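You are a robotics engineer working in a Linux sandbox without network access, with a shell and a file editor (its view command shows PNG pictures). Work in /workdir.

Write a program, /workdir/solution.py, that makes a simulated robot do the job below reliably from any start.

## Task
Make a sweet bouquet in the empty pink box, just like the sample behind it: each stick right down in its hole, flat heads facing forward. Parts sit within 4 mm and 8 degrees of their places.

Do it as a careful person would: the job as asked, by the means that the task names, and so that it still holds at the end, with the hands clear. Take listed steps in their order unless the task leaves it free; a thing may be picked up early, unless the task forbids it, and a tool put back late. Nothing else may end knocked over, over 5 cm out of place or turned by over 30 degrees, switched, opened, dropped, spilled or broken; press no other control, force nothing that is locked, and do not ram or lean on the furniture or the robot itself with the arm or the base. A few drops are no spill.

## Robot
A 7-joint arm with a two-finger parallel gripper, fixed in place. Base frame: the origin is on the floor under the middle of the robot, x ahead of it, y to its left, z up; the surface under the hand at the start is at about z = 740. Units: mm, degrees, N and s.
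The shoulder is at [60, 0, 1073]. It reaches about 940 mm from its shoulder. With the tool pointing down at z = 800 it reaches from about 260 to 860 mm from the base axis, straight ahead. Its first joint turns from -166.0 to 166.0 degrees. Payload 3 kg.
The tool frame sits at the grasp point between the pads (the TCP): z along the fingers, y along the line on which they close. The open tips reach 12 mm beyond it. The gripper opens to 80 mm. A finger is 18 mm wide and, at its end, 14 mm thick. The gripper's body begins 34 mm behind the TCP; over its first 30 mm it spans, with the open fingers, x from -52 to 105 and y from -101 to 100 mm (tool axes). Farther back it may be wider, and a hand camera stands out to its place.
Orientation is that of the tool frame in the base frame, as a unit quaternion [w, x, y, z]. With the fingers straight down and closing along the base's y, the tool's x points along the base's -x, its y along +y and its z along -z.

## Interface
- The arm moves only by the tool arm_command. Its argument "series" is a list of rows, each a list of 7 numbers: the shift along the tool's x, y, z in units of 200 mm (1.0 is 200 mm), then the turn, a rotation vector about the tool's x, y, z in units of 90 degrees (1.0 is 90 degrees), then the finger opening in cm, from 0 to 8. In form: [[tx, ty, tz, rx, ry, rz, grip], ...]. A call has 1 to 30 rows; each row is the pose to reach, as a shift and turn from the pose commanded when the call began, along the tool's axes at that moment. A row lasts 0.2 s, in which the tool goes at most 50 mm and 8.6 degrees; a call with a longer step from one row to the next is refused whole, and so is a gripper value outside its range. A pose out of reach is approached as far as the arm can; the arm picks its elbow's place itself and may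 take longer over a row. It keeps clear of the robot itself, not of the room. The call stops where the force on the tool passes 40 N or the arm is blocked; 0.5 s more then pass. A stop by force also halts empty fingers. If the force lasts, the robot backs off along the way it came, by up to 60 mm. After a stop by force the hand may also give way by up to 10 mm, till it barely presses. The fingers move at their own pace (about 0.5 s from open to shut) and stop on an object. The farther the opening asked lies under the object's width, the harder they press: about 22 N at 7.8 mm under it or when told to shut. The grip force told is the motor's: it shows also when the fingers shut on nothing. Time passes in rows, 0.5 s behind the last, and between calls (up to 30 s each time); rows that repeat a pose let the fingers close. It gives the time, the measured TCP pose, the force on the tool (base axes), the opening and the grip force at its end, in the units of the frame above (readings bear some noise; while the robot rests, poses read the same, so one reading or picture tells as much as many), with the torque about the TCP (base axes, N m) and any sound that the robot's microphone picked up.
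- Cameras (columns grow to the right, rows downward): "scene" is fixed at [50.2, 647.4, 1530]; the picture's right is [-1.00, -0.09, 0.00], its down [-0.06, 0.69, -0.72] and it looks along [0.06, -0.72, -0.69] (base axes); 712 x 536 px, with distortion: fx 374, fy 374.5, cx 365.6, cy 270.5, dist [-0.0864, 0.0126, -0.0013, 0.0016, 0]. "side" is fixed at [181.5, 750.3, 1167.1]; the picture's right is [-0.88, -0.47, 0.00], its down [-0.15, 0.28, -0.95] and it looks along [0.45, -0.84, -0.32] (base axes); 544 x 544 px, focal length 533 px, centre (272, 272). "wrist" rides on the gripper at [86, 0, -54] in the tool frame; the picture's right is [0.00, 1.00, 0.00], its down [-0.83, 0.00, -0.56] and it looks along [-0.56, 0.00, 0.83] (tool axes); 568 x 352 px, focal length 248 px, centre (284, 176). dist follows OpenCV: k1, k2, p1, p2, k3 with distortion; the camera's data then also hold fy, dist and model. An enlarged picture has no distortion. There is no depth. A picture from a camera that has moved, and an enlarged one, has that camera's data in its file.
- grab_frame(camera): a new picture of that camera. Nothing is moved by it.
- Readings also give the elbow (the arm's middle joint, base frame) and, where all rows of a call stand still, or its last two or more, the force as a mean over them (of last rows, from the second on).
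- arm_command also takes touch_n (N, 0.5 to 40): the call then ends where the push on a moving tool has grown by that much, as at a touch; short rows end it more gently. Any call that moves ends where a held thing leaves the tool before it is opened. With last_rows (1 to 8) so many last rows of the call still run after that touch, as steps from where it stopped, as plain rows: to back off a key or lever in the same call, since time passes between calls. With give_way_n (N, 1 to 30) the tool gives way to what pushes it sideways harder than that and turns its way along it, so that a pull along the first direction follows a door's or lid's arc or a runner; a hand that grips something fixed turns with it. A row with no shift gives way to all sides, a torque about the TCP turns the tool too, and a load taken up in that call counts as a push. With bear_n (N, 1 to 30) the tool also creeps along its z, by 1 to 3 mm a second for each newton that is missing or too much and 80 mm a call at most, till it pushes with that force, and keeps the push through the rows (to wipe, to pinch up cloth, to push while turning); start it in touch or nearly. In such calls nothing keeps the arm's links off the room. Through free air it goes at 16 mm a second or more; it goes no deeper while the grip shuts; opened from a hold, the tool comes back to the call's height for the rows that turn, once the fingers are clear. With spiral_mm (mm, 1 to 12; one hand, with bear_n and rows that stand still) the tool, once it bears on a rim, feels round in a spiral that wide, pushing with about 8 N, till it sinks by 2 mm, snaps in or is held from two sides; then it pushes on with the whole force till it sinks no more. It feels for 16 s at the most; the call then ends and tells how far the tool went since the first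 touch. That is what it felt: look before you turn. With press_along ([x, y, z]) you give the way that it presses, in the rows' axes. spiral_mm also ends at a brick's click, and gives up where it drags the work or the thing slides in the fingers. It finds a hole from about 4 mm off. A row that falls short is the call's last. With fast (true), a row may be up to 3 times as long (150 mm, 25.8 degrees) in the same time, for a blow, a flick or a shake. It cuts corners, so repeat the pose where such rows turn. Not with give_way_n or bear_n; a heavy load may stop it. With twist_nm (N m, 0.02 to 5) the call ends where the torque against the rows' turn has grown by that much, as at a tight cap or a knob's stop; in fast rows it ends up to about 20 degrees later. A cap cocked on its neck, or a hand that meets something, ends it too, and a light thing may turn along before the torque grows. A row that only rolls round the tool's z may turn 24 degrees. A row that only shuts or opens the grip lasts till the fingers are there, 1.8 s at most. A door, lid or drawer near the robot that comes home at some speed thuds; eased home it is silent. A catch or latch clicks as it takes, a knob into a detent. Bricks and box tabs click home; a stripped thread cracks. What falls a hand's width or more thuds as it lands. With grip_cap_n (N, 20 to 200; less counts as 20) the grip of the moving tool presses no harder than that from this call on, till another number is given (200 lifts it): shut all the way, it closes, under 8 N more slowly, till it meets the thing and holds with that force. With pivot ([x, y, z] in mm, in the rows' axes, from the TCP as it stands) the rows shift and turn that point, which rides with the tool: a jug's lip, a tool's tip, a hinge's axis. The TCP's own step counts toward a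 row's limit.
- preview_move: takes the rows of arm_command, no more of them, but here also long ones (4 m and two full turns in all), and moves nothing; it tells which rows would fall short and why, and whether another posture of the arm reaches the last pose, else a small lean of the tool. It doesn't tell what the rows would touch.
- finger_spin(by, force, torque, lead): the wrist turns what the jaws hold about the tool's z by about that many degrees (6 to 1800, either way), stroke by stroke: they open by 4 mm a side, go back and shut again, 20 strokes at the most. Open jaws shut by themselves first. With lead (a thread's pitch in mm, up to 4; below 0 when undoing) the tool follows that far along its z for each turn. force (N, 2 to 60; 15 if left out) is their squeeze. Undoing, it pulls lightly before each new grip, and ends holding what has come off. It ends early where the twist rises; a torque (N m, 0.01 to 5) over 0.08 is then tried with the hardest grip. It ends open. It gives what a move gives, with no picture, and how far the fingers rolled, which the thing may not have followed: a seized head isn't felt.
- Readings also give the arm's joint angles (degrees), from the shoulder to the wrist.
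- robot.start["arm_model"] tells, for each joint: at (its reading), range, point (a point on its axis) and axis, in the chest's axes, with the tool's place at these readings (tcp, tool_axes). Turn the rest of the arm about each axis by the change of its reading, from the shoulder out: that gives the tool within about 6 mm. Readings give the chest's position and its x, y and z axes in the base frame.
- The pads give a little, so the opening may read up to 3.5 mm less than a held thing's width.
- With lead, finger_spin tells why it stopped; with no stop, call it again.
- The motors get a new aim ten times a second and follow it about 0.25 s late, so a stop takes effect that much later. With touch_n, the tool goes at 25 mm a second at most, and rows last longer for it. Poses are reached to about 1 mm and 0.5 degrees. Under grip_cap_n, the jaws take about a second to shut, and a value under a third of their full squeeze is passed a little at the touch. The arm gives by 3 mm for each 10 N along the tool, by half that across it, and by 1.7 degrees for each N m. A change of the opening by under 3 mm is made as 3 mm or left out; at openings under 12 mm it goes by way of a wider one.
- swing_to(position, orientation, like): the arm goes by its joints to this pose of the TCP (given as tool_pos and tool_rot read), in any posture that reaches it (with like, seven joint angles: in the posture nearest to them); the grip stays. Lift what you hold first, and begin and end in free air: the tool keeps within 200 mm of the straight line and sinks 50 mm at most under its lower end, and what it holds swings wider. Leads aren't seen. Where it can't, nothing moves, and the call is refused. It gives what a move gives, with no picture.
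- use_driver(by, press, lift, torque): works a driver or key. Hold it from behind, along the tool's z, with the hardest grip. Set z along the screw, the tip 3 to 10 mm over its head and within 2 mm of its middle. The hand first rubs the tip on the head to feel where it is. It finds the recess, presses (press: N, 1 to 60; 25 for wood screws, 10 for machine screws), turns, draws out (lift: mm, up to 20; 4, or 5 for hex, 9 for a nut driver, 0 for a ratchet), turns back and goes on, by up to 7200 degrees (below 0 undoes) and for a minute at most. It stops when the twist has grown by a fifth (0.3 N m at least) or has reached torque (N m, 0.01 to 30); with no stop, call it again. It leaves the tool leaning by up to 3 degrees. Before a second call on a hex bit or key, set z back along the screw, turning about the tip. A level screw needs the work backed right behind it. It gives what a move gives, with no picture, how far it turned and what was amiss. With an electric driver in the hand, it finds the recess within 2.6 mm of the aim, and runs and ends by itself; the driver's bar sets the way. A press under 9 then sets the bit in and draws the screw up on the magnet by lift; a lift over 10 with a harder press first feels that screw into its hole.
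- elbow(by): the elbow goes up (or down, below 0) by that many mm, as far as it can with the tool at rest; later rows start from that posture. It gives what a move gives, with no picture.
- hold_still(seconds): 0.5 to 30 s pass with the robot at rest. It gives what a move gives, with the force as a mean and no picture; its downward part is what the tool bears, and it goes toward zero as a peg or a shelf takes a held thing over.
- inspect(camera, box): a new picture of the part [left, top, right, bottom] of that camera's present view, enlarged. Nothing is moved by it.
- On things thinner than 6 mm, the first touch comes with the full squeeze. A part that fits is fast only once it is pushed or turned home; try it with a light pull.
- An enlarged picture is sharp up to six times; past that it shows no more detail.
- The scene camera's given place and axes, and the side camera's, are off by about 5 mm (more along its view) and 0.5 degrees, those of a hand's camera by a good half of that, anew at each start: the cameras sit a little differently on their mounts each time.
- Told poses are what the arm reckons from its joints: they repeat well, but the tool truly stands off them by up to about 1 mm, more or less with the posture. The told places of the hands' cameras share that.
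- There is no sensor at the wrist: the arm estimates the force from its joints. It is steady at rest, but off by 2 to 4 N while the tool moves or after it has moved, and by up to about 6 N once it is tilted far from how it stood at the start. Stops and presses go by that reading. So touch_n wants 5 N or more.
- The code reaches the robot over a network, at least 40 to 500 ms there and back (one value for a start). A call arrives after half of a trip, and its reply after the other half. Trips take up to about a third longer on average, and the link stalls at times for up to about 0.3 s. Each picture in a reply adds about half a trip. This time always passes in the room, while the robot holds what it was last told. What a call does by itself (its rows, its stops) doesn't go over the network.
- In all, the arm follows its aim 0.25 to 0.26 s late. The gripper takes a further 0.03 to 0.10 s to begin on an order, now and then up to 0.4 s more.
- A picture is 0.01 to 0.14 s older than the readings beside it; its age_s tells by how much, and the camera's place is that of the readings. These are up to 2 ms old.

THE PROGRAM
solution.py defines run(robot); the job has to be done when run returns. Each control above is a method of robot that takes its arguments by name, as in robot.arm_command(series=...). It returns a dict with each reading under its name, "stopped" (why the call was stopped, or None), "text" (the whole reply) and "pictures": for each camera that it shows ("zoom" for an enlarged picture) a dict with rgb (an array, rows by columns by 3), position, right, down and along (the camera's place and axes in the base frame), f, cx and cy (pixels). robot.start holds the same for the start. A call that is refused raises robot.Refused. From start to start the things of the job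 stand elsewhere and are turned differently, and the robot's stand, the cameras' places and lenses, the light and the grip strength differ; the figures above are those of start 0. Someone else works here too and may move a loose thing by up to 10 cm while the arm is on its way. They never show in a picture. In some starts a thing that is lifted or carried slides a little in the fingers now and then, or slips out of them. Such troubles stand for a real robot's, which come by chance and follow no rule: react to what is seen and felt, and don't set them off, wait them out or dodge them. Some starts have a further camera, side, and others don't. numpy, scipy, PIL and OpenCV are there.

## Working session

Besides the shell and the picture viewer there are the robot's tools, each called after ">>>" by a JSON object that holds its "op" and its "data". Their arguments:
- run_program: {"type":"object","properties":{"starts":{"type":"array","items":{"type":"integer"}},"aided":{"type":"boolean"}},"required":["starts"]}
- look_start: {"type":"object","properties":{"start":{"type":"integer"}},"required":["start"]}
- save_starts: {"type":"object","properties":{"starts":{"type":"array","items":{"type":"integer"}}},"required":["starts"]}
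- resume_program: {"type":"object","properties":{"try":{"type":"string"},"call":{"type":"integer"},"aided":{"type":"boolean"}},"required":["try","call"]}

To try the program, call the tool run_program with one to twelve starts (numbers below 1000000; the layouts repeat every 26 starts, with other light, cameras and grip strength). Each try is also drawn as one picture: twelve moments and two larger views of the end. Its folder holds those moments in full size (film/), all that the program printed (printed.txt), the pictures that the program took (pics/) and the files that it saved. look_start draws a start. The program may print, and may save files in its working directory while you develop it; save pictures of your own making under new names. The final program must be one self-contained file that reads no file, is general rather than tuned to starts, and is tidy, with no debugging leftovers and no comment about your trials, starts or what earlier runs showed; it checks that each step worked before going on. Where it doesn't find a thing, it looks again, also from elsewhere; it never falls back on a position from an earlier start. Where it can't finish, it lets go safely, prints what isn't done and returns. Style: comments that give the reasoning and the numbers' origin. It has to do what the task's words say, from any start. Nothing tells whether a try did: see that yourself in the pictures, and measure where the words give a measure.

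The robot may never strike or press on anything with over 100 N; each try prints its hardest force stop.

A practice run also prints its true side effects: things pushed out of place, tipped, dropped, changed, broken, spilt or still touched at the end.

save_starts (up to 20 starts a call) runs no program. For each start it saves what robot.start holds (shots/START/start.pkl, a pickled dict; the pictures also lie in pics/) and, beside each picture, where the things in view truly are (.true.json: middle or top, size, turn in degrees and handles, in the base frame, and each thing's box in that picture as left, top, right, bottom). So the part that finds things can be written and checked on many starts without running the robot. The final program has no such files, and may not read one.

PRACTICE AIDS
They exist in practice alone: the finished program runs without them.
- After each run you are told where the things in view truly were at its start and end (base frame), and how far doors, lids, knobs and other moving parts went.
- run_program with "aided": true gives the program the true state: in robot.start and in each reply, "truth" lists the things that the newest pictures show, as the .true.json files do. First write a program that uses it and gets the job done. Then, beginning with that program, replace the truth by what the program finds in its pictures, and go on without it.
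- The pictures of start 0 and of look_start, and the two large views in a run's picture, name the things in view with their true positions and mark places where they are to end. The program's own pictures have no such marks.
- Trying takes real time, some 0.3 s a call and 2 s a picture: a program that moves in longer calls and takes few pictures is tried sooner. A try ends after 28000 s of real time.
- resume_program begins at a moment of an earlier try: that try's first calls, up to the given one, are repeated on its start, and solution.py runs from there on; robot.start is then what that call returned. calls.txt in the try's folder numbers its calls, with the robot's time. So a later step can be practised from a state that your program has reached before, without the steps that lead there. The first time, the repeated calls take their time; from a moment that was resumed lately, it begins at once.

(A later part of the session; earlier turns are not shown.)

```bash
cd /workdir; cat src/a_geom.py src/b_arm.py src/c_things.py src/d_view.py
```

```text
import functools
import itertools
from collections import Counter

import cv2
import numpy as np
from scipy import ndimage
from scipy.optimize import least_squares
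from scipy.spatial import cKDTree
from scipy.spatial.transform import Rotation

# ---------------------------------------------------------------- geometry

EX, EY, EZ = np.eye(3)
DOWN = np.diag([-1.0, 1.0, -1.0])       # fingers down, closing along the base's y


def unit(v):
    v = np.asarray(v, float)
    return v / np.maximum(np.linalg.norm(v, axis=-1, keepdims=True), 1e-9)


def turn(vector):
    """Rotation matrix of a rotation vector in degrees."""
    return Rotation.from_rotvec(vector, degrees=True).as_matrix()


def turn_of(matrix):
    return Rotation.from_matrix(matrix).as_rotvec(degrees=True)


def pose(rot=None, pos=(0, 0, 0)):
    """4x4 pose; takes stacks of rotations and places as well."""
    rot = np.eye(3) if rot is None else np.asarray(rot, float)
    pos = np.asarray(pos, float)
    out = np.zeros(np.broadcast_shapes(rot.shape[:-2], pos.shape[:-1]) + (4, 4))
    out[..., :3, :3], out[..., :3, 3], out[..., 3, 3] = rot, pos, 1
    return out


def inverse(t):
    rot = np.swapaxes(t[..., :3, :3], -1, -2)
    return pose(rot, -(rot @ t[..., :3, 3:])[..., 0])


def carry(t, points):
    """Points given in the frame t (or in each of a stack), in the frame that t is given in."""
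    origin = t[:3, 3] if t.ndim == 2 else t[:, None, :3, 3]
    return np.asarray(points, float) @ np.swapaxes(t[..., :3, :3], -1, -2) + origin


def shifted(t, by):
    return pose(t[..., :3, :3], t[..., :3, 3] + by)


def backed(tool, by):
    """A tool pose drawn back along its fingers."""
    return shifted(tool, -by * tool[..., :3, 2])


def frame_of(z, y, origin=(0, 0, 0)):
    """The frame with this z axis whose y axis is nearest to the given one."""
    z, x = np.broadcast_arrays(unit(z), unit(np.cross(y, z)))
    return pose(np.stack([x, np.cross(z, x), z], -1), origin)


def angle_between(a, b):
    return np.degrees(np.arccos(np.clip((unit(a) * unit(b)).sum(-1), -1, 1)))


def heading(v):
    return np.degrees(np.arctan2(v[..., 1], v[..., 0]))


def wrap(degrees, period=360):
    return (degrees + period / 2) % period - period / 2


def swing(a, b):
    """The shortest rotation that takes direction a to direction b."""
    return turn(unit(np.cross(a, b)) * np.asarray(angle_between(a, b))[..., None])


def lean_and_yaw(rot):
    """A tool orientation as a yaw about the vertical, then a lean (rotation vector)."""
    lean = swing(-EZ, rot[..., :, 2])
    return turn_of(lean), heading(-(np.swapaxes(lean, -1, -2) @ rot)[..., :, 0])


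def lattice(*axes):
    return np.stack(np.meshgrid(*axes, indexing="ij"), -1).reshape(-1, len(axes))


def span(low, high, step):
    return np.linspace(low, high, max(2, int(np.ceil((high - low) / step)) + 1))


# ---------------------------------------------------------------- the arm

class Kinematics:
    """The arm's model as the robot tells it, for many postures at once."""

    def __init__(self, start):
        model = start["arm_model"]
        chest = pose(np.array(start["chest axes"]).T, start["chest position"])
        self.at = np.array(model["at"])
        self.low, self.high = np.array(model["range"]).T
        self.points = carry(chest, model["point"])
        self.axes = unit(np.array(model["axis"]) @ chest[:3, :3].T)
        self.tool = chest @ pose(np.array(model["tool_axes"]).T, model["tcp"])
        self.cross = [np.cross(np.eye(3), axis) for axis in self.axes]

    def forward(self, q):
        """Tool poses, and a point on and the direction of each joint's axis."""
        rot, pos = np.tile(np.eye(3), (len(q), 1, 1)), np.zeros((len(q), 3))
        points, axes = [], []
        for i, k in enumerate(self.cross):
            a = np.radians(q[:, i] - self.at[i])[:, None, None]
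            points.append(rot @ self.points[i] + pos)
            axes.append(rot @ self.axes[i])
            rot = rot @ (np.eye(3) + np.sin(a) * k + (1 - np.cos(a)) * (k @ k))
            pos = points[-1] - rot @ self.points[i]
        return pose(rot, pos) @ self.tool, np.stack(points, 1), np.stack(axes, 1)

    def solve(self, goals, q, steps=4):
        """Damped steps from the postures q toward the goals, with the upper arm drawn to
        its unrolled posture as the robot does it. Gives the postures and what is left."""
        q = np.array(q, float)
        for step in range(steps + 1):
            tool, points, axes = self.forward(q)
            spin = turn_of(goals[:, :3, :3] @ np.swapaxes(tool[:, :3, :3], 1, 2))
            miss = np.c_[(goals - tool)[:, :3, 3] / 300, np.radians(spin)]
            if step == steps:
                return q, 300 * np.linalg.norm(miss, axis=1)
            jac = np.concatenate([np.cross(axes, tool[:, None, :3, 3] - points) / 300, axes], 2)
            pull = np.zeros_like(q)
            pull[:, 2] = -0.1 * np.radians(q[:, 2]) * (step < steps - 2)
            normal = np.swapaxes(jac, 1, 2) @ jac + 1e-3 * np.eye(6)
            rest = miss - (pull[:, None] @ jac)[:, 0]
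            change = np.degrees(pull + (jac @ np.linalg.solve(normal, rest[..., None]))[..., 0])
            change /= np.maximum(1, np.abs(change).max(1, keepdims=True) / 25)
            q = np.clip(q + change, self.low, self.high)

    def posture(self, goals):
        """The elbow-up posture for each tool pose, and how many degrees it keeps from the
        joints' limits (below zero where the pose is out of reach)."""
        bearing = heading(goals[:, :3, 3] - 210 * goals[:, :3, 2] - self.points[0])
        roll = bearing - lean_and_yaw(goals[:, :3, :3])[1]
        middle = (self.low[6] + self.high[6]) / 2
        q = np.tile([0.0, 20, 0, 105, 0, 55, 0], (len(goals), 1))
        q[:, 0], q[:, 6] = bearing, middle + wrap(roll - middle)
        q, miss = self.solve(goals, q, 14)
        room = np.minimum(q - self.low, self.high - q)
        room[:, 3] = np.minimum(room[:, 3], q[:, 3] - 27)   # the arm is stretched at 27 degrees
        return q, np.where(miss < 1, room.min(1), -1)


class Arm:
    """Moves the tool to poses in the base frame and keeps track of the commanded pose."""

    def __init__(self, robot):
        self.robot = robot
        self.model = Kinematics(robot.start)
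        self.reading = robot.start
        self.aim = self.measured()
        self.opening = 80.0
        self.load = None

    def measured(self):
        w, x, y, z = self.reading["tool_rot"]
        return pose(Rotation.from_quat([x, y, z, w]).as_matrix(), self.reading["tool_pos"])

    def joints(self):
        return np.array(self.reading["joint angles"], float)

    def width(self):
        return self.reading["gripper_width"]

    def span(self):
        """How far apart the fingers are or are about to be."""
        return max(self.opening, self.width())

    def grip(self, opening):
        self.opening = min(opening, 80.0)
        self.follow([self.aim])

    def rows(self, poses):
        local = inverse(self.aim) @ np.asarray(poses)
        grip = np.full(len(local), self.opening / 10)
        return np.c_[local[:, :3, 3] / 200, turn_of(local[:, :3, :3]) / 90, grip].tolist()

    def path(self, start, goal, step=40.0, degrees=7.0):
        """Poses along a straight line, eased at both ends. Lean and yaw change evenly, the
        yaw that way round which keeps the last joint inside its range."""
        ends = np.array([start, goal])
        lean, yaw = lean_and_yaw(ends[:, :3, :3])
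        change = wrap(yaw[1] - yaw[0])
        shift = goal[:3, 3] - start[:3, 3]
        if np.abs(turn_of(start[:3, :3].T @ goal[:3, :3])).max() > 5 or np.linalg.norm(shift) > 80:
            q = self.model.posture(ends)[0]
            wanted = (q[1, 0] - q[0, 0]) - (q[1, 6] - q[0, 6])
            change = wanted + wrap(change - wanted)
        count = max(np.linalg.norm(shift) / step, (np.linalg.norm(lean[1] - lean[0]) + abs(change)) / degrees)
        ramp = np.arange(np.ceil(count) + 2) + 1
        s = np.cumsum(np.minimum(np.minimum(ramp, ramp[::-1]), 3))[:, None]
        s = s / s[-1]
        rot = turn(lean[0] + s * (lean[1] - lean[0])) @ turn((yaw[0] + s * change) * EZ) @ DOWN
        return pose(rot, start[:3, 3] + s * shift)

    def follow(self, poses, **options):
        """Runs through the poses; tells whether the last one was reached. After a stop, or
        a row that fell short, the robot counts on from where the tool stands."""
        for first in range(0, len(poses), 30):
            part = poses[first:first + 30]
            self.reading = self.robot.arm_command(series=self.rows(part), **options)
            short = any(key.startswith("out of reach") for key in self.reading)
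            if self.reading["stopped"] or short:
                self.aim = self.measured()
                return False
            self.aim = np.array(part[-1])
        return True

    def move(self, goal, step=40.0, **options):
        return self.follow(self.path(self.aim, goal, step), **options)


# ---------------------------------------------------------------- the things of the job
# All sizes are in mm and were measured on the kit itself in enlarged pictures.

TABLE_Z = 740.0             # told; the calibration on the box refines it
REACH = 1020.0              # from the base's axis; nothing farther off can be fetched
STICK_RADIUS = 2.25
HOLE_DEPTH = 30.0
PLINTH_HEIGHT = 34.0        # the sample stands on one
MOUTH_RADIUS = 5.2          # the holes are countersunk


def ring(rx, rz, count=32):
    a = np.arange(count) * 2 * np.pi / count
    return np.c_[rx * np.cos(a), np.zeros(count), rz * np.sin(a)]


def both_faces(points, half):
    return np.r_[points + half * EY, points - half * EY]


def ball_head():
    k = np.arange(300) + 0.5            # a golden-angle spiral covers a sphere evenly
    z = 1 - k / 150
    return [13.6 * np.c_[np.sqrt(1 - z * z) * np.cos(2.4 * k), np.sqrt(1 - z * z) * np.sin(2.4 * k), z]]


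def swirl_head():
    layers = [(20, 0), (20, 3), (19.2, 5), (17, 6), (11, 6), (4, 6)]
    return [np.vstack([both_faces(ring(r, r, int(2.4 * r)), half) for r, half in layers])]


def toffee_head():
    """A pillow: full thickness in the middle, flat at the seams."""
    u, v = lattice(span(-1, 1, 0.25), span(-1, 1, 0.15)).T
    half = 0.5 + 6.5 * np.sqrt(1 - u ** 2) * (1 - v ** 2) ** 0.8
    x, z = u * (15.5 + v ** 2), 28.5 * v
    return [np.r_[np.c_[x, half, z], np.c_[x, -half, z]]]


def star_head():
    """Five kites round the middle."""
    kite = np.array([[0, 0, 0], [-7, 0, 9.7], [0, 0, 24.2], [7, 0, 9.7], [0, 0, 0]])
    kite = np.vstack([kite[:-1] + s * np.diff(kite, axis=0) for s in (0, 0.33, 0.67)])
    return [np.r_[kite, both_faces(kite, 6)] @ turn(72 * k * EY) for k in range(5)]


def bow_head():
    loops = [ring(10, 9, 20) + side * 12.5 * EX for side in (-1, 1)]
    return [np.r_[loop, both_faces(loop, 6.5)] for loop in loops] + [both_faces(ring(4, 7, 8), 8)]


class Kind:
    """A sort of sweet. Its frame is in the middle of the head: z up the stick, y out of the
    flat face. `reach` is the way from there to the stick's tip; the head is given as convex
    parts."""

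    def __init__(self, name, colours, reach, parts):
        self.name, self.colours, self.reach, self.parts = name, colours, reach, parts
        head = np.vstack(parts)
        self.head = head[np.unique(np.round(head / 4), axis=0, return_index=True)[1]]
        self.half = np.abs(head).max(0)
        self.tip = -reach * EZ
        self.neck = -head[:, 2].min()
        stick = span(-reach + STICK_RADIUS, -self.neck, 4)[:, None] * EZ
        # the whole sweet as small balls (x, y, z, radius), for clearances
        self.body = np.r_[np.c_[self.head, np.full(len(self.head), 0.3)],
                          np.c_[stick, np.full(len(stick), STICK_RADIUS)]]


BALL = Kind("ball", ("red", "yellow", "green", "purple"), 64.5, ball_head())
SWIRL = Kind("swirl", ("blue", "pink"), 100.0, swirl_head())
BOW = Kind("bow", ("pink",), 46.0, bow_head())
TOFFEE = Kind("toffee", ("orange",), 141.5, toffee_head())
STAR = Kind("star", ("gold",), 140.0, star_head())
KINDS = (BALL, SWIRL, BOW, TOFFEE, STAR)
SORTS = [(kind, colour) for kind in KINDS for colour in kind.colours]


class Holder:
    """A block with holes. Its frame is in the middle of its top, with -y to the front. A
    hole's frame is in its mouth, with z out of it and y as the holder's."""

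    def __init__(self, name, size, holes, shade):
        self.name, self.size, self.shade = name, np.array(size, float), shade
        self.holes = np.array([pose(turn(fan * EY), (x, y, 0)) for x, y, fan in holes])
        self.pose = None

    def seat(self, hole, kind):
        """The pose of a sweet that stands right down in a hole and faces forward."""
        return self.pose @ self.holes[hole] @ pose(pos=(kind.reach - HOLE_DEPTH) * EZ)

    def distance(self, points):
        """Signed distance from the block."""
        local = (points - self.pose[:3, 3]) @ self.pose[:3, :3] + self.size[2] / 2 * EZ
        return box_distance(np.abs(local) - self.size / 2)

    def corners(self):
        """The four lower corners, then the four upper ones."""
        x, y, z = self.size
        return carry(self.pose, lattice([-z, 0], [-y / 2, y / 2], [-x / 2, x / 2])[:, ::-1])

    def may_hide(self, point, eye):
        """False if both lie outside the same face."""
        local = carry(inverse(self.pose), [point, eye]) + self.size[2] / 2 * EZ
        return not ((local.min(0) > self.size / 2) | (local.max(0) < -self.size / 2)).any()

    def outline(self, step=6.0):
        """Points along the top's rim, with their outward normals."""
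        points, normals = [], []
        for axis, side in itertools.product((0, 1), (-1, 1)):
            along = span(-self.size[1 - axis] / 2, self.size[1 - axis] / 2, step)[:, None]
            normal = side * np.eye(3)[axis]
            points.append(normal * self.size / 2 + along * np.eye(3)[1 - axis])
            normals.append(np.tile(normal, (len(along), 1)))
        return np.vstack(points), np.vstack(normals)


def box_distance(excess):
    """Signed distance from a box, given by how much each coordinate passes its half size."""
    return np.sqrt((np.maximum(excess, 0) ** 2).sum(-1)) + np.minimum(excess.max(-1), 0)


def bouquet_box(name):
    """Each hole as x, y and the angle by which it fans out sideways (the sample's sticks)."""
    rows = {-48: [(0, 0)], -16: [(0, 0), (38, 7), (76, 14)], 16: [(20, 4), (60, 12)],
            47: [(0, 0), (38, 8.7), (76, 17)]}
    holes = sorted({(side * x, y, side * fan) for y, row in rows.items() for x, fan in row
                    for side in (-1, 1)}, key=lambda hole: (hole[1], hole[0]))
    return Holder(name, (210, 132, 45), holes, "white")


def stand():
    holes = [(x, y, 0) for y in (-60, 0, 60) for x in (-74, 0, 74)]
    return Holder("stand", (190, 160, 36), holes, "dark")


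def plinth(sample):
    block = Holder("plinth", (236, 158, PLINTH_HEIGHT), [], "wood")
    block.pose = shifted(sample.pose, -sample.size[2] * EZ)
    return block


class Sweet:
    def __init__(self, kind, colour, place, holder=None, hole=None):
        self.kind, self.colour, self.pose = kind, colour, place
        self.holder, self.hole = holder, hole       # where its stick is in, if anywhere
        self.quality, self.seen_close = 0.0, False
        self.amiss = False      # in its hole, but not as it should be

    def __str__(self):
        return f"{self.colour} {self.kind.name}"

    def shade(self):
        return "ribbon" if self.kind is BOW and abs(self.pose[2, 1]) > 0.5 else self.colour

    def body(self):
        return np.c_[carry(self.pose, self.kind.body[:, :3]), self.kind.body[:, 3]]


# The hand as boxes in the tool frame (lower and upper corner): the told sizes, and the rest
# as pictures of the hand show it. A finger's y counts from its pad.
FINGER = np.array([((-9, 0, -8), (9, 14, 12)),
                   ((-10.5, 4, -18), (10.5, 21, -8)),
                   ((-10.5, 8, -34), (10.5, 27, -18))], float)
PALM = np.array([((-22, -103, -120), (22, 105, -34)),       # body and its cable
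                 ((-52, -25, -84), (-22, 25, -40)),         # block on the body's back
                 ((68, -14, -78), (106, 14, -35)),          # camera
                 ((22, -7, -96), (72, 7, -56)),             # its bracket
                 ((-33, -50, -100), (33, 50, -65)),         # flange
                 ((10, -80, -145), (80, -10, -100))], float)    # knob on the last link


def box_points(boxes, step):
    """Points over boxes, their corners among them."""
    return np.vstack([lattice(*[span(*ends, step) for ends in box.T]) for box in boxes])

# ---------------------------------------------------------------- pictures

# Colours are told by two log ratios, a = log(red / green) and b = log(green / blue), taken
# relative to the table's wood, which removes the light's strength and the camera's cast.
# Each entry is the range of a and of b that the stuff shows between gloss and shadow.
SHADES = {
    "wood": (-0.09, 0.09, -0.13, 0.24),
    "red": (0.45, 1.60, -0.44, -0.08),
    "pink": (-0.03, 0.80, -0.72, -0.36),
    "purple": (0.00, 0.50, -1.50, -0.76),
    "blue": (-1.30, -0.27, -1.40, -0.60),
    "green": (-1.40, -0.45, -0.20, 0.80),
    "orange": (0.19, 0.75, -0.06, 1.90),
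    "yellow": (-0.35, 0.02, 0.32, 2.20),
    "gold": (-0.35, 0.33, 0.36, 2.20),
    "white": (-0.28, -0.07, -0.45, -0.22),
    "dark": (-0.10, 0.22, -0.36, 0.10),
}
GREY = np.array([-0.19, -0.33])
COLOURS = [colour for colour in SHADES if any(colour in kind.colours for kind in KINDS)]
ALIKE = ({"yellow", "gold"}, {"gold", "orange"}, {"red", "orange"}, {"purple", "pink"})    # in gloss or at rims
# the wrist camera in the tool frame, as told: right, down, along; place
MOUNT = pose(unit([[0, 1, 0], [-0.829, 0, -0.559], [-0.559, 0, 0.829]]).T, [86, 0, -54])


def alike(colour, other):
    return colour == other or {colour, other} in ALIKE


def disc(radius):
    size = 2 * max(1, int(round(radius))) + 1
    return cv2.getStructuringElement(cv2.MORPH_ELLIPSE, (size, size))


def widened(mask, radius):
    return np.uint8(cv2.distanceTransform(np.uint8(mask == 0), cv2.DIST_L2, 5) <= radius)


def fill_hull(mask, pixels):
    hull = cv2.convexHull(np.clip(pixels, -3000, 3000).round().astype(np.int32))
    cv2.fillConvexPoly(mask, hull, 1)


class Camera:
    """What is learnt about the wrist camera in this start."""

    def __init__(self):
        self.error = np.eye(4)      # its true pose in the frame of its told pose
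        self.calibrated = False
        self.wood = None            # a, b and log brightness of the table


class View:
    def __init__(self, picture, camera, opening, load=None):
        self.camera, self.rgb, self.f = camera, picture["rgb"], picture["f"]
        axes = np.array([picture["right"], picture["down"], picture["along"]]).T
        self.told = pose(Rotation.from_matrix(axes).as_matrix(), picture["position"])
        self.tool = self.told @ inverse(MOUNT)
        self.centre = np.array([picture["cx"], picture["cy"]]) - 0.5     # pixels count from 0
        self.size = np.array(self.rgb.shape[1::-1])
        self.hidden = np.zeros(self.rgb.shape[:2], np.uint8)
        for box, side in itertools.product(FINGER, (-1, 1)):
            corners = (box_points([box], 99) + opening / 2 * EY) * (1, side, 1)
            fill_hull(self.hidden, self.project(carry(self.tool, corners)))
        self.fingers = self.hidden.copy()
        if load:
            kind = load.sweet.kind
            for part in (1.2 * kind.head, lattice([-4, 4], [-4, 4], [0, -kind.reach - 3])):
                fill_hull(self.hidden, self.project(carry(self.tool @ load.grip, part)))
        self.log = np.log(cv2.GaussianBlur(self.rgb.astype(np.float32), (0, 0), 0.8) + 8)
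        red, green, blue = np.moveaxis(self.log, -1, 0)
        tone = np.dstack([red - green, green - blue, self.log.max(-1)])
        # wood is the commonest warm colour; only its brightness changes between pictures
        middle, spread = ((0.27, 0.45), (0.15, 0.2)) if camera.wood is None else (camera.wood[:2], 0.08)
        woody = (np.abs(tone[..., :2] - middle) < spread).all(-1)
        if camera.wood is None:
            camera.wood = np.median(tone[woody], 0) if woody.any() else np.array([*middle, 5.0])
        light = np.median(tone[woody, 2]) if woody.mean() > 0.05 else camera.wood[2]
        self.tone = tone - np.array([*camera.wood[:2], light], np.float32)
        self.masks = {}

    @property
    def pose(self):
        return self.told @ self.camera.error

    @property
    def eye(self):
        return self.pose[:3, 3]

    def project(self, points, place=None):
        place = self.pose if place is None else place
        local = (points - place[:3, 3]) @ place[:3, :3]
        return self.centre + self.f * local[..., :2] / np.maximum(local[..., 2:], 1)

    def scale(self, points):
        """Pixels for each mm at these points."""
        return self.f / np.maximum((points - self.eye) @ self.pose[:3, 2], 1)

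    def rays(self, pixels):
        flat = (pixels - self.centre) / self.f
        return unit(np.concatenate([flat, np.ones_like(flat[..., :1])], -1) @ self.pose[:3, :3].T)

    def sample(self, image, pixels, outside=0):
        """Values of an image between its pixels; takes any shape of pixel array."""
        flat = pixels.reshape(-1, 2)
        padded = np.resize(flat, (-(-len(flat) // 1024) or 1, 1024, 2)).astype(np.float32)
        values = cv2.remap(np.asarray(image, np.float32), padded, None, cv2.INTER_LINEAR,
                           borderValue=(outside,) * 4)
        return values.reshape(-1, *image.shape[2:])[:len(flat)].reshape(pixels.shape[:-1] + image.shape[2:])

    def across(self, image, pixels, normals, reach):
        """Profiles of an image across a line, in half pixels, and their places."""
        offsets = np.arange(-np.ceil(2 * reach), np.ceil(2 * reach) + 1) / 2
        return self.sample(image, pixels[:, None] + offsets[:, None] * normals[:, None]), offsets

    def frames(self, point, margin=0.0):
        """Whether a point lies in the picture, or within `margin` mm of it."""
        ahead = (point - self.eye) @ self.pose[:3, 2] > 30
        return ahead and (np.abs(self.project(point) - self.size / 2) < self.size / 2 + margin * self.scale(point)).all()

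    def shows(self, pixels):
        """Whether pixels lie in the picture and are not hidden by the hand."""
        return self.sample(self.hidden, pixels, outside=1) < 0.01

    def mask(self, shade):
        if shade not in self.masks:
            a, b, light = np.moveaxis(self.tone, -1, 0)
            a0, a1, b0, b1 = SHADES[shade]
            found = (a > a0) & (a < a1) & (b > b0) & (b < b1)
            if shade == "gold":         # a star's facet may mirror the lamp and turn pale
                found |= (a < -0.1) & (b > -0.1) & (light > 0.25)
            elif shade == "orange":     # a star's shaded facets lie just above this line
                found &= b < 0.2 + 2.5 * a
            elif shade == "pink":       # pale pink lies near grey; pale red just above it
                found &= b < GREY[1] - 0.2 * (a - GREY[0])
            elif shade == "wood":       # the grain of both woods runs along this line
                found &= (light > -0.8) & (b > 1.45 * a - 0.11)
            elif shade == "white":
                found &= light > -0.25
            elif shade == "dark":
                found &= (light < -0.1) & (b < 1.45 * a - 0.11)
            self.masks[shade] = found.astype(np.uint8)
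        return self.masks[shade]

    def any_of(self, shades):
        return np.max([self.mask(shade) for shade in shades], 0)

    def patch(self, colour, scale):
        """A colour's mask with the gaps closed that gloss and a wrapper's print leave. Of a
        lying bow only the knot is pink; its hollow loops are whatever is dim beside that."""
        key = colour, min(int({"orange": 6, "ribbon": 4}.get(colour, 1.5) * scale) + 1, 40)
        if key not in self.masks:
            if colour == "ribbon":
                dim = widened(self.mask("pink"), 24 * scale) > self.any_of(("wood", "white"))
                found = self.mask("pink") | dim & (self.tone[..., 2] < -0.2)
            else:
                found = self.mask(colour)
            self.masks[key] = 1 - widened(1 - widened(found, key[1]), key[1])
        return self.masks[key]


def plan_view(views, shades, cells):
    """For points on a level: in how many views each shows one of the shades, and is seen at all."""
    hits, seen = np.zeros(cells.shape[:-1]), np.zeros(cells.shape[:-1])
    for view in views:
        pixels = view.project(cells)
        shown = view.shows(pixels)
        hits += shown * view.sample(view.any_of(shades), pixels)
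        seen += shown
    return hits, seen


def level_grid(centre, half, step, z):
    axis = np.arange(-half, half + step / 2, step)
    y, x = np.meshgrid(centre[1] + axis, centre[0] + axis, indexing="ij")
    return np.dstack([x, y, np.full_like(x, z)])
```

```bash
cd /workdir; cat src/e_find.py src/f_sweets.py
```

```text
# ---------------------------------------------------------------- finding the table and the blocks

class Table:
    """The table top as far as it has been seen. A wall may stand at any edge but the one
    toward the robot, and whatever else hides the wood for good counts as a pillar of the
    instruction card's height and lean, as that is the only tall thing about."""

    STEP, HALF = 5.0, 1300.0
    PILLAR_HEIGHT = 310.0
    PILLAR_LEAN = np.tan(np.radians(26))    # the card leans back by 30 degrees

    def __init__(self, views, z):
        self.z = z
        self.cells = level_grid((0, 0), self.HALF, self.STEP, z)
        self.hits, self.seen = plan_view(views, ["wood"], self.cells)
        wood = cv2.morphologyEx((self.hits > 0.6 * self.seen).astype(np.uint8), cv2.MORPH_OPEN, disc(4))
        self.found = wood.sum() * self.STEP ** 2 > 300 ** 2
        if not self.found:
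            return
        parts, count = ndimage.label(cv2.dilate(wood, disc(12)))
        wood &= parts == np.argmax(ndimage.sum(wood, parts, range(count + 1)))
        # the true rim of the wood, not that of the pictures, lines up with the table's axes
        rim = (cv2.dilate(wood, disc(1)) > wood) & (cv2.erode(np.uint8(self.seen > 0), disc(6)) > 0)
        rim = self.cells[rim] + np.random.default_rng(0).uniform(-2.5, 2.5, (rim.sum(), 3))

        def sharpness(yaw):
            along = rim @ turn(yaw * EZ)[:, :2] + 2 * self.HALF
            return sum((np.bincount((column / 6).astype(int)) ** 2).sum() for column in along.T)

        self.axes = turn(max(np.arange(0, 90, 0.5), key=sharpness) * EZ)
        along = self.cells[wood > 0] @ self.axes[:, :2]
        self.edges, self.walls = [], []
        for axis, side in itertools.product((0, 1), (-1, 1)):
            # the outermost 100 cells are left out: a strip of 500 by 5 mm
            edge = (side * self.axes[:, axis], np.sort(side * along[:, axis])[-100] + self.STEP)
            self.edges.append(edge)
            if edge[1] > 0:
                self.walls.append(edge)
        self.set_pillars([], [])

    def inside(self, points):
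        """Distance from the nearest edge, below zero off the table."""
        return np.min([offset - points @ normal for normal, offset in self.edges], 0)

    def set_pillars(self, holders, sweets):
        """Patches under 60 mm across are sweets or their shadows, and are known better, as
        the blocks are. Wood that is not joined to the rest is a picture on the card."""
        free = cv2.morphologyEx(np.uint8(self.hits > 0.2 * self.seen + 0.3), cv2.MORPH_OPEN, disc(2))
        for holder in holders:
            free |= holder.distance(self.cells + (holder.pose[2, 3] - self.z) * EZ) < 20
        for sweet in sweets:
            free |= np.linalg.norm((self.cells - sweet.pose[:3, 3])[..., :2], axis=-1) < sweet.kind.half.max()
        parts, count = ndimage.label(free)
        covered = (parts != np.argmax(ndimage.sum(free, parts, range(count + 1)))) & (self.inside(self.cells) > -25)
        self.pillars = cv2.morphologyEx(covered.astype(np.uint8), cv2.MORPH_OPEN, disc(6))
        self.to_pillar = self.STEP * (ndimage.distance_transform_edt(1 - self.pillars)
                                      - ndimage.distance_transform_edt(self.pillars))

    def pillar_distance(self, points):
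        index = (points[..., 1::-1].reshape(-1, 2).T + self.HALF) / self.STEP
        return ndimage.map_coordinates(self.to_pillar, index, order=1, mode="nearest").reshape(points.shape[:-1])

    def distance(self, points):
        """Distance from the pillars and from the walls, which stand 20 mm off the edges."""
        height = points[..., 2] - self.z
        to_robot = min(self.edges, key=lambda edge: edge[1])[0]
        level = self.pillar_distance(points + (self.PILLAR_LEAN * height)[..., None] * to_robot)
        nearest = box_distance(np.stack([level / np.hypot(1, self.PILLAR_LEAN), height - self.PILLAR_HEIGHT], -1))
        for normal, offset in self.walls:
            nearest = np.minimum(nearest, offset + 10 - points @ normal)
        return nearest


def search_holder(holder, views, top):
    """Likely poses of a block, the best first: its top shows its shade, the band round it
    does not. Sweets may hide either, so they count for neither."""
    step, band = 3.0, 5
    cells = level_grid(np.mean([view.tool[:2, 3] for view in views], 0), 810, step, top)
    hits, seen = plan_view(views, [holder.shade], cells)
    seen = seen - plan_view(views, COLOURS, cells)[0]
    evidence = ((2 * hits - seen) / np.maximum(seen, 1)).astype(np.float32)
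    inner = tuple(int(n) // 2 * 2 + 1 for n in holder.size[:2] / step)
    outer = tuple(n + 2 * band for n in inner)
    middle = (len(cells) - 1) / 2
    best, best_yaw = np.full(evidence.shape, -9.0), np.zeros(evidence.shape)
    for yaw in range(0, 180, 3):
        warp = cv2.getRotationMatrix2D((middle, middle), yaw, 1)
        upright = cv2.warpAffine(evidence, warp, evidence.shape)
        within, around = (cv2.boxFilter(upright, -1, size, normalize=False) for size in (inner, outer))
        score = within / np.prod(inner) - (around - within) / (np.prod(outer) - np.prod(inner))
        score = cv2.warpAffine(score, warp, evidence.shape, flags=cv2.INTER_LINEAR | cv2.WARP_INVERSE_MAP)
        best_yaw[score > best] = yaw
        best = np.maximum(best, score)
    found = []
    while best.max() > 0.8 and len(found) < 5:      # a clean block scores 2
        at = np.unravel_index(best.argmax(), best.shape)
        found.append(pose(turn(best_yaw[at] * EZ), cells[at]))
        best[np.linalg.norm(cells - cells[at], axis=-1) < 110] = -9
    return found


def hole_contrast(holder, place, views):
    """For each hole, how much darker it looks than the top round it (log of the ratio)."""
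    mouths = carry(place, holder.holes[:, :3, 3])[:, None]
    circle = ring(1, 1, 12)[:, [0, 2, 1]]
    total, count = np.zeros(len(mouths)), np.zeros(len(mouths))
    for view in views:
        inner, outer = (view.project(mouths + radius * circle) for radius in (3, 9))
        shown = view.shows(outer).all(1)
        light = view.tone[..., 2]
        total += shown * (np.median(view.sample(light, outer), 1) - view.sample(light, inner).mean(1))
        count += shown
    return total / np.maximum(count, 1)


def snap_to_holes(holder, place, views, reach=21):
    """The pose near `place`, or turned half round, at which the holes look darkest."""
    shifts = lattice(span(-reach, reach, 1.5), span(-reach, reach, 1.5), [0])
    starts = place @ pose(turn(np.r_[-6:7:2, 174:187:2][:, None] * EZ))
    mouths = carry(starts, holder.holes[:, :3, 3])[:, None] + shifts[:, None]
    score = np.zeros(mouths.shape[:2])
    for view in views:
        if view.frames(place[:3, 3]):
            scale, light = view.scale(place[:3, 3]), view.tone[..., 2]
            spot = cv2.GaussianBlur(light, (0, 0), 7 * scale) - cv2.GaussianBlur(light, (0, 0), 2.5 * scale)
            spot *= widened(view.hidden | view.any_of(COLOURS), 6 * scale) == 0
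            score += view.sample(np.clip(spot, 0, 0.15), view.project(mouths)).mean(-1)
    start, shift = np.unravel_index(score.argmax(), score.shape)
    return shifted(starts[start], shifts[shift])


def slope(profiles):
    return ndimage.gaussian_filter1d(profiles, 1.5, axis=1, order=1, mode="nearest")


def peaks(scores, offsets):
    """The place of each row's highest value, between the samples, and that value."""
    best = scores[:, 1:-1].argmax(1) + 1
    a, b, c = (scores[np.arange(len(scores)), best + k] for k in (-1, 0, 1))
    between = np.clip(0.25 * (c - a) / np.maximum(2 * b - a - c, 1e-9), -0.5, 0.5)
    return offsets[best] + between, np.where((b >= a) & (b >= c), b, 0)


def normals_of(view, points, tangents, outward):
    """Normals in the picture of a line through the points, on the side of `outward`."""
    pixels = view.project(points)
    normals = unit((view.project(points + tangents) - pixels)[:, ::-1] * [1, -1])
    return normals * np.sign((normals * (view.project(points + outward) - pixels)).sum(1, keepdims=True))


def holder_edges(holder, view, reach, holes):
    """Finds the rims of the top and of the holes within `reach` mm of where they are
    expected. Gives the model's points, the pixels found, the rims' normals there and which
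    belong to holes, and then the number of points that are in view."""
    points, outward = holder.outline()
    if holder.shade == "dark":      # a dark top has no rim to see against its own dark side
        away = (outward * (carry(inverse(holder.pose), view.eye) - points)).sum(1) < 0
        points, outward = points[away], outward[away]
    spokes = np.tile(ring(1, 1, 20)[:, [0, 2, 1]], (len(holes), 1))
    is_hole = np.arange(len(points) + len(spokes)) >= len(points)
    points = np.r_[points, np.repeat(holder.holes[holes, :3, 3], 20, 0) + MOUTH_RADIUS * spokes]
    outward = np.r_[outward, spokes] @ holder.pose[:3, :3].T
    places = carry(holder.pose, points)
    pixels, normals = view.project(places), normals_of(view, places, np.cross(outward, EZ), outward)
    scale = min(view.scale(holder.pose[:3, 3]), 10)
    # blue tells white from wood best, and green the two woods
    light, offsets = view.across(view.rgb[..., 2 if holder.shade == "white" else 1], pixels, normals,
                                 reach * scale + 1)
    rise = slope(light) / (light.mean(1, keepdims=True) + 8)
    rise[~is_hole] *= -1 if holder.shade == "white" else 1
    rise[is_hole] *= np.abs(offsets) < 1.8 * scale + 0.5        # not as far as the bore
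    shift, strength = peaks(rise, offsets)
    sweets = view.any_of(COLOURS) > (holder.shade == "white") * view.mask("pink")     # pink stripes
    clear = view.across(1.0 - (sweets | view.hidden), pixels, normals, offsets[-1] + 1)[0].min(1) > 0.5
    good = clear & (strength > 0.012)
    return (points[good], (pixels + shift[:, None] * normals)[good], normals[good], is_hole[good]), clear.sum()


def fit_holder(holder, views, reaches=(4, 2, 1.5), free=None, calibrate=False):
    """Refines a block's pose by its rims, and with `calibrate` its height and the camera's
    mount too. Gives the share of the rims in view that then lie within 0.6 mm, or within
    2.5 mm as long as the mount is only told."""
    camera, share = views[0].camera, 0.0
    tolerance = 0.6 if calibrate or camera.calibrated else 2.5
    for reach in reaches:
        holes = [] if reach > 4 else range(len(holder.holes)) if free is None else free
        found, counts = zip(*[holder_edges(holder, view, reach, list(holes)) for view in views])
        if sum(len(edges[0]) for edges in found) < 25:
            return 0.0

        def moved(x):
            place = holder.pose @ pose(turn(x[2] * EZ), (x[0], x[1], x[5] if calibrate else 0))
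            return place, camera.error @ pose(turn(x[9:]), x[6:9]) if calibrate else camera.error

        def misses(x):
            """x[3] and x[4] take up what blur adds to the top and to the holes all round."""
            place, error = moved(x)
            return np.concatenate([
                (((view.project(carry(place, points), view.told @ error) - pixels) * normals).sum(1)
                 + np.where(is_hole, x[4], x[3])) / view.scale(place[:3, 3])
                for view, (points, pixels, normals, is_hole) in zip(views, found)])

        weights = np.array([0.01, 0.01, 0.01, 1, 1, 0.1, 0.02, 0.02, 0.02, 0.1, 0.1, 0.1])[:12 if calibrate else 5]
        fit = least_squares(lambda x: np.r_[misses(x), weights * x], 0 * weights, loss="cauchy", f_scale=reach / 5)
        share = (np.abs(misses(fit.x)) < tolerance).sum() / sum(counts)
        holder.pose, camera.error = moved(fit.x)
    return share


# ---------------------------------------------------------------- finding the sweets

def blind_spots(view, sweet, others, holders):
    """Where a view tells nothing of a sweet: what lies before it, and what looks like it."""
    blind = view.hidden.copy()
    middle = sweet.pose[:3, 3]
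    for other in others:
        nearer = np.linalg.norm(other.pose[:3, 3] - view.eye) < np.linalg.norm(middle - view.eye)
        if other is not sweet and (nearer or alike(other.colour, sweet.colour)):
            fill_hull(blind, view.project(carry(other.pose, other.kind.head)))
    for holder in holders:
        if holder.may_hide(middle, view.eye):
            fill_hull(blind, view.project(holder.corners()))
        elif sweet.colour == "pink":
            blind |= stripes(view, holder)
        if sweet.shade() == "ribbon" and holder.shade == "dark":
            block = np.zeros_like(blind)
            fill_hull(block, view.project(holder.corners()))
            blind |= block > widened(view.mask("pink"), 3 * view.scale(middle))
    return cv2.dilate(blind, disc(2))


def stripes(view, holder):
    """The pink sides of a bouquet box in a view."""
    block, top = np.zeros((2,) + view.hidden.shape, np.uint8)
    if holder.shade == "white":
        fill_hull(block, view.project(holder.corners()))
        fill_hull(top, view.project(holder.corners()[4:]))
    return np.uint8(block > top)


def colour_share(sweet, views, blinds=None):
    """The share of the head that shows its colour, and how many views' worth of it is seen."""
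    points = carry(sweet.pose, 0.75 * sweet.kind.head)
    hits = seen = 0
    for view, blind in zip(views, blinds or [view.hidden for view in views]):
        if view.frames(sweet.pose[:3, 3], 20):
            pixels = view.project(points)
            clear = view.sample(blind, pixels, outside=1) < 0.5
            seen += clear.mean()
            hits += (clear * view.sample(view.patch(sweet.shade(), view.scale(sweet.pose[:3, 3])), pixels)).mean()
    return hits / max(seen, 0.01), seen


def colour_around(sweet, views, blinds):
    """The share of a head's surroundings that has its colour too, as on a cloth."""
    hits = seen = 0
    for view, blind in zip(views, blinds):
        inner, outer = blind.copy(), np.zeros_like(blind)
        fill_hull(inner, view.project(carry(sweet.pose, 1.3 * sweet.kind.head)))
        fill_hull(outer, view.project(carry(sweet.pose, 2 * sweet.kind.head)))
        hits, seen = hits + view.mask(sweet.colour)[outer > inner].sum(), seen + (outer > inner).sum()
    return hits / max(seen, 1)


def head_outline(view, sweet):
    """Points of the head that make its outline in a view, and the outward normals there."""
    hulls = []
    for part in sweet.kind.parts:
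        pixels = view.project(carry(sweet.pose, part))
        order = cv2.convexHull(pixels.astype(np.float32), returnPoints=False)[:, 0]
        order = np.append(order, order[0])
        sides = np.diff(pixels[order], axis=0)
        hulls.append((part[order], pixels[order[1:]], unit(sides[:, ::-1] * [1, -1]), sides))
    found = []
    for points, _, normals, sides in hulls:
        lengths = np.r_[0, np.cumsum(np.linalg.norm(sides, axis=1))]
        along = np.linspace(0, lengths[-1], 80 // (len(hulls) + 1), endpoint=False)
        points = np.stack([np.interp(along, lengths, column) for column in points.T], 1)
        normals = normals[np.clip(np.searchsorted(lengths, along, "right") - 1, 0, len(normals) - 1)]
        beyond = view.project(carry(sweet.pose, points)) + 2 * normals
        outer = np.all([((beyond[:, None] - ends) * out).sum(-1).max(1) > 0 for _, ends, out, _ in hulls], 0)
        found.append((points[outer], normals[outer]))
    return [np.vstack(column) for column in zip(*found)]


def last_of(profiles, offsets):
    """Where profiles best fit a step from one down to nothing, and whether they do."""
    sums = np.cumsum(profiles - 0.5, axis=1)
    last = sums.argmax(1)
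    return offsets[last] + (offsets[1] - offsets[0]) / 2, (sums.max(1) > 0.4) & (sums.max(1) > sums[:, -1] + 0.4)


def head_edges(view, sweet, blind, reach):
    """The sharpest steps of colour near the head's outline that have none of its colour just
    beyond them. The colour itself may end up to 3 mm sooner, where the rim is glossy."""
    points, normals = head_outline(view, sweet)
    pixels = view.project(carry(sweet.pose, points))
    scale = view.scale(sweet.pose[:3, 3])
    band = int(2 * max(3 * scale, 2))
    own, offsets = view.across(view.patch(sweet.shade(), scale), pixels, normals, reach * scale + 1 + band / 2)
    steps = np.linalg.norm(slope(view.across(view.log, pixels, normals, offsets[-1])[0]), axis=-1)
    sums = np.cumsum(own, axis=1) / band
    within, beyond = sums[:, band:-band] - sums[:, :-2 * band], sums[:, 2 * band:] - sums[:, band:-band]
    scores = np.sqrt(steps[:, band:-band]) * (0.3 + np.minimum(within, 0.4)) * np.minimum(1.2 - beyond, 1)
    shift, strength = peaks(scores, offsets[band:-band])
    found = pixels + shift[:, None] * normals
    clear = view.sample(blind, pixels, outside=1) < 0.5
    good = clear & (strength > 0.07) & (view.sample(blind, found, outside=1) < 0.5)
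    return points[good], found[good], normals[good], clear.sum()


def stick_edges(view, sweet, blind, reach):
    """Points on the stick's middle line: between two edges that face each other at the
    stick's width. The last is the tip, with its normal along the stick, if that is seen."""
    kind = sweet.kind
    end = kind.reach - (HOLE_DEPTH + 4 if sweet.holder else -reach - 5)
    heights = -np.arange(kind.neck + 3, max(end, kind.neck + 4), 1.0)
    places = carry(sweet.pose, heights[:, None] * EZ)
    pixels, scale = view.project(places), view.scale(places)
    along = view.project(places - sweet.pose[:3, 2]) - pixels
    normals = unit(along[:, ::-1] * [1, -1])
    blue, offsets = view.across(view.log[..., 2], pixels, normals, (reach + 4) * scale.max())
    rise = slope(ndimage.uniform_filter1d(blue, 3, axis=0))
    rows, columns = np.indices(rise.shape)
    half = 2 * np.maximum(0.9 * STICK_RADIUS * scale, 1.3)[:, None]
    left, right = (ndimage.map_coordinates(rise, [rows, columns + side * half], order=1) for side in (-1, 1))
    paired = (np.abs(left - right) - np.abs(left + right)) * (np.abs(offsets) < reach * scale[:, None] + 1)
    shift, strength = peaks(ndimage.uniform_filter1d(paired, 5, axis=0), offsets)
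    cover = blind.copy()
    fill_hull(cover, view.project(carry(sweet.pose, 1.1 * kind.head)))
    clear = (view.sample(cover, pixels, outside=1) < 0.5) & (np.linalg.norm(along, axis=1) > 0.3 * scale)
    body = clear & (heights > 3 - kind.reach) & (rows[:, 0] % 3 == 0)
    good = body & (strength > 0.02)
    found = [heights[good, None] * EZ, (pixels + shift[:, None] * normals)[good], normals[good]]
    near = heights < reach + 8 - kind.reach
    if not sweet.holder and good.sum() >= 3 and clear[near].all():
        line = paired[near][:, np.abs(offsets - np.median(shift[good][-6:])) < 1.1].max(1)
        (height,), (sure,) = last_of(np.clip(line / np.median(strength[good][-6:]), 0, 1)[None], heights[near])
        if sure:
            tip = kind.tip, view.project(carry(sweet.pose, height * EZ)), unit(along[-1])
            found = [np.vstack([column] + 4 * [row]) for column, row in zip(found, tip)]
    return (*found, body.sum())


def fit_sweet(sweet, views, blinds, anchor, leeway, reaches=(6, 4, 2.5, 2)):
    """Fits a sweet to its outlines. It is expected within `leeway` (three in mm, three in
    degrees) of its present pose, along and about the axes of the frame `anchor`. Gives the
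    shares of the head's outline and of the stick that are found where they should be."""
    start, x = inverse(anchor) @ sweet.pose, np.zeros(7)
    leeway = np.r_[leeway, 0.5]         # the last: by how many pixels a colour may spread
    near = list(zip(views, blinds))

    def placed(x):
        return anchor @ pose(turn(x[3:6]), x[:3]) @ start

    def misses(x, found, spread):
        place = placed(x)
        return np.concatenate([[]] + [
            (((view.project(carry(place, points)) - pixels) * normals).sum(1) + spread) / view.scale(place[:3, 3])
            for (view, _), (points, pixels, normals, _) in zip(near, found)])

    for reach in reaches:
        heads = [head_edges(view, sweet, blind, reach) for view, blind in near]
        sticks = [stick_edges(view, sweet, blind, reach) for view, blind in near]

        def cost(x):
            """Outlines share their faults, so each point counts as if it were good to 2 mm."""
            off = np.r_[misses(x, heads, x[6]), misses(x, sticks, 0)] / (reach / 4)
            return np.r_[np.sign(off) * np.sqrt(np.log1p(off ** 2)) * reach / 8, x / leeway]

        x = least_squares(cost, x, max_nfev=15).x
        sweet.pose = placed(x)
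    return [(np.abs(misses(x, found, spread)) < 1.3).sum() / max(sum(edges[3] for edges in found), 1)
            for found, spread in ((heads, x[6]), (sticks, 0))]


def search_sample(sample, views, top, box):
    """The sample's sweets hide its top, so it is found by them: as the pose near the box
    that has the most heads over its holes, at the height of whichever kind. A head is a
    patch of its own size; a larger patch of that colour counts for nothing."""
    step, half, border = 5.0, 700.0, 28
    maps = []
    for kind in KINDS:
        cells = level_grid(box.pose[:3, 3], half, step, top + kind.reach - HOLE_DEPTH)
        shares = [hits / (seen + 1) for hits, seen in (plan_view(views, [colour], cells) for colour in kind.colours)]
        maps.append(np.max([ndimage.gaussian_filter(share, 1.2) - ndimage.gaussian_filter(share, 7)
                            for share in shares], 0).astype(np.float32))
    inner, best = len(cells) - 2 * border, (0, None)
    for yaw in range(0, 360, 4):
        sample.pose, score = pose(turn(yaw * EZ)), 0
        for hole in range(len(sample.holes)):
            index = [border + np.rint(sample.seat(hole, kind)[:2, 3] / step).astype(int) for kind in KINDS]
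            score = score + np.max([image[y:y + inner, x:x + inner] for image, (x, y) in zip(maps, index)], 0)
        if score.max() > best[0]:
            row, column = np.unravel_index(score.argmax(), score.shape)
            best = (score.max(), shifted(sample.pose, (*cells[border + row, border + column, :2], top)))
    sample.pose = best[1] if best[0] > 3 else None      # a clear head counts about 0.5


def stray_heads(views, known, holders, table):
    """Places where several views agree on a patch of colour that no known thing explains.
    Gives colours and places, the surest first."""
    found = []
    for colour in COLOURS:
        patches = []
        for view in views:
            explained = view.hidden.copy()
            for sweet in known:
                if alike(sweet.colour, colour):
                    fill_hull(explained, view.project(carry(sweet.pose, 1.25 * sweet.kind.head)))
            for holder in holders * (colour == "pink"):
                explained |= cv2.dilate(stripes(view, holder), disc(2))
            scale = view.f / (view.eye[2] - table.z)
            patch = np.uint8(view.patch(colour, scale) > explained)
            patches.append(cv2.morphologyEx(patch, cv2.MORPH_OPEN, disc(3 * scale)))
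        cores = [cv2.GaussianBlur(patch.astype(np.float32), (0, 0), 7 * view.f / (view.eye[2] - table.z))
                 for patch, view in zip(patches, views)]
        for patch, view in zip(patches, views):
            rays = view.rays(cv2.connectedComponentsWithStats(patch)[3][1:])
            for ray in rays[rays[:, 2] < -0.4]:
                places = view.eye + ((table.z + np.arange(4, 190, 2) - view.eye[2]) / ray[2])[:, None] * ray
                votes, seen = np.sum([(other.sample(core, other.project(places)), other.shows(other.project(places)))
                                      for other, core in zip(views, cores)], 0)
                room = np.min([table.inside(places), table.pillar_distance(places) + 10,
                               REACH - np.linalg.norm(places[:, :2], axis=1)]
                              + [holder.distance(places) - 2 for holder in holders], 0)
                score = (votes - 0.2 * seen) * (room > 0)
                if score.max() > 0.7:       # two clear views give about 1.2
                    found.append((score.max(), colour, places[score.argmax()]))
    return [entry[1:] for entry in sorted(found, key=lambda entry: -entry[0])]


def stick_directions(kind, middle, views, holders, table):
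    """The ways from a head's middle along which the views show a thin white line, and which
    do not lead through the table or a block's side: the best three, 10 degrees apart or more."""
    azimuth, slant = np.radians(lattice(np.arange(0, 360, 3), np.arange(-84, 45, 4))).T
    ways = np.c_[np.cos(slant) * np.cos(azimuth), np.cos(slant) * np.sin(azimuth), np.sin(slant)]
    points = middle + ways[:, None] * np.linspace(kind.neck + 6, kind.reach - 3, 12)[:, None]
    possible = points[:, -1, 2] > table.z - 5
    for holder in holders:
        possible &= (holder.distance(points).min(1) > -4) | (ways[:, 2] < -0.7)
    ways, points, hits, seen = ways[possible], points[possible], 0, 0
    for view in views:
        if view.frames(middle, 30):
            scale = view.scale(middle)
            lines = cv2.morphologyEx(-view.tone[..., 1], cv2.MORPH_TOPHAT, disc(4 * scale + 1))
            lines = cv2.GaussianBlur(np.clip(lines * 5, 0, 1) * (1 - view.any_of(COLOURS)), (0, 0), 1.5 * scale)
            blind = view.hidden.copy()
            for holder in holders:
                if holder.may_hide(middle, view.eye):
                    fill_hull(blind, view.project(holder.corners()))
            pixels = view.project(points)
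            shown = view.sample(widened(blind, 2 * scale), pixels, outside=1) < 0.5
            hits, seen = hits + shown * view.sample(lines, pixels), seen + shown
    score, found = np.sqrt(hits / (seen + 0.5) + np.zeros(points.shape[:2])).sum(1), []
    while len(found) < 3 and score.max(initial=0) > 0:
        found.append(ways[score.argmax()])
        score[angle_between(ways, found[-1]) < 10] = 0
    return found
```

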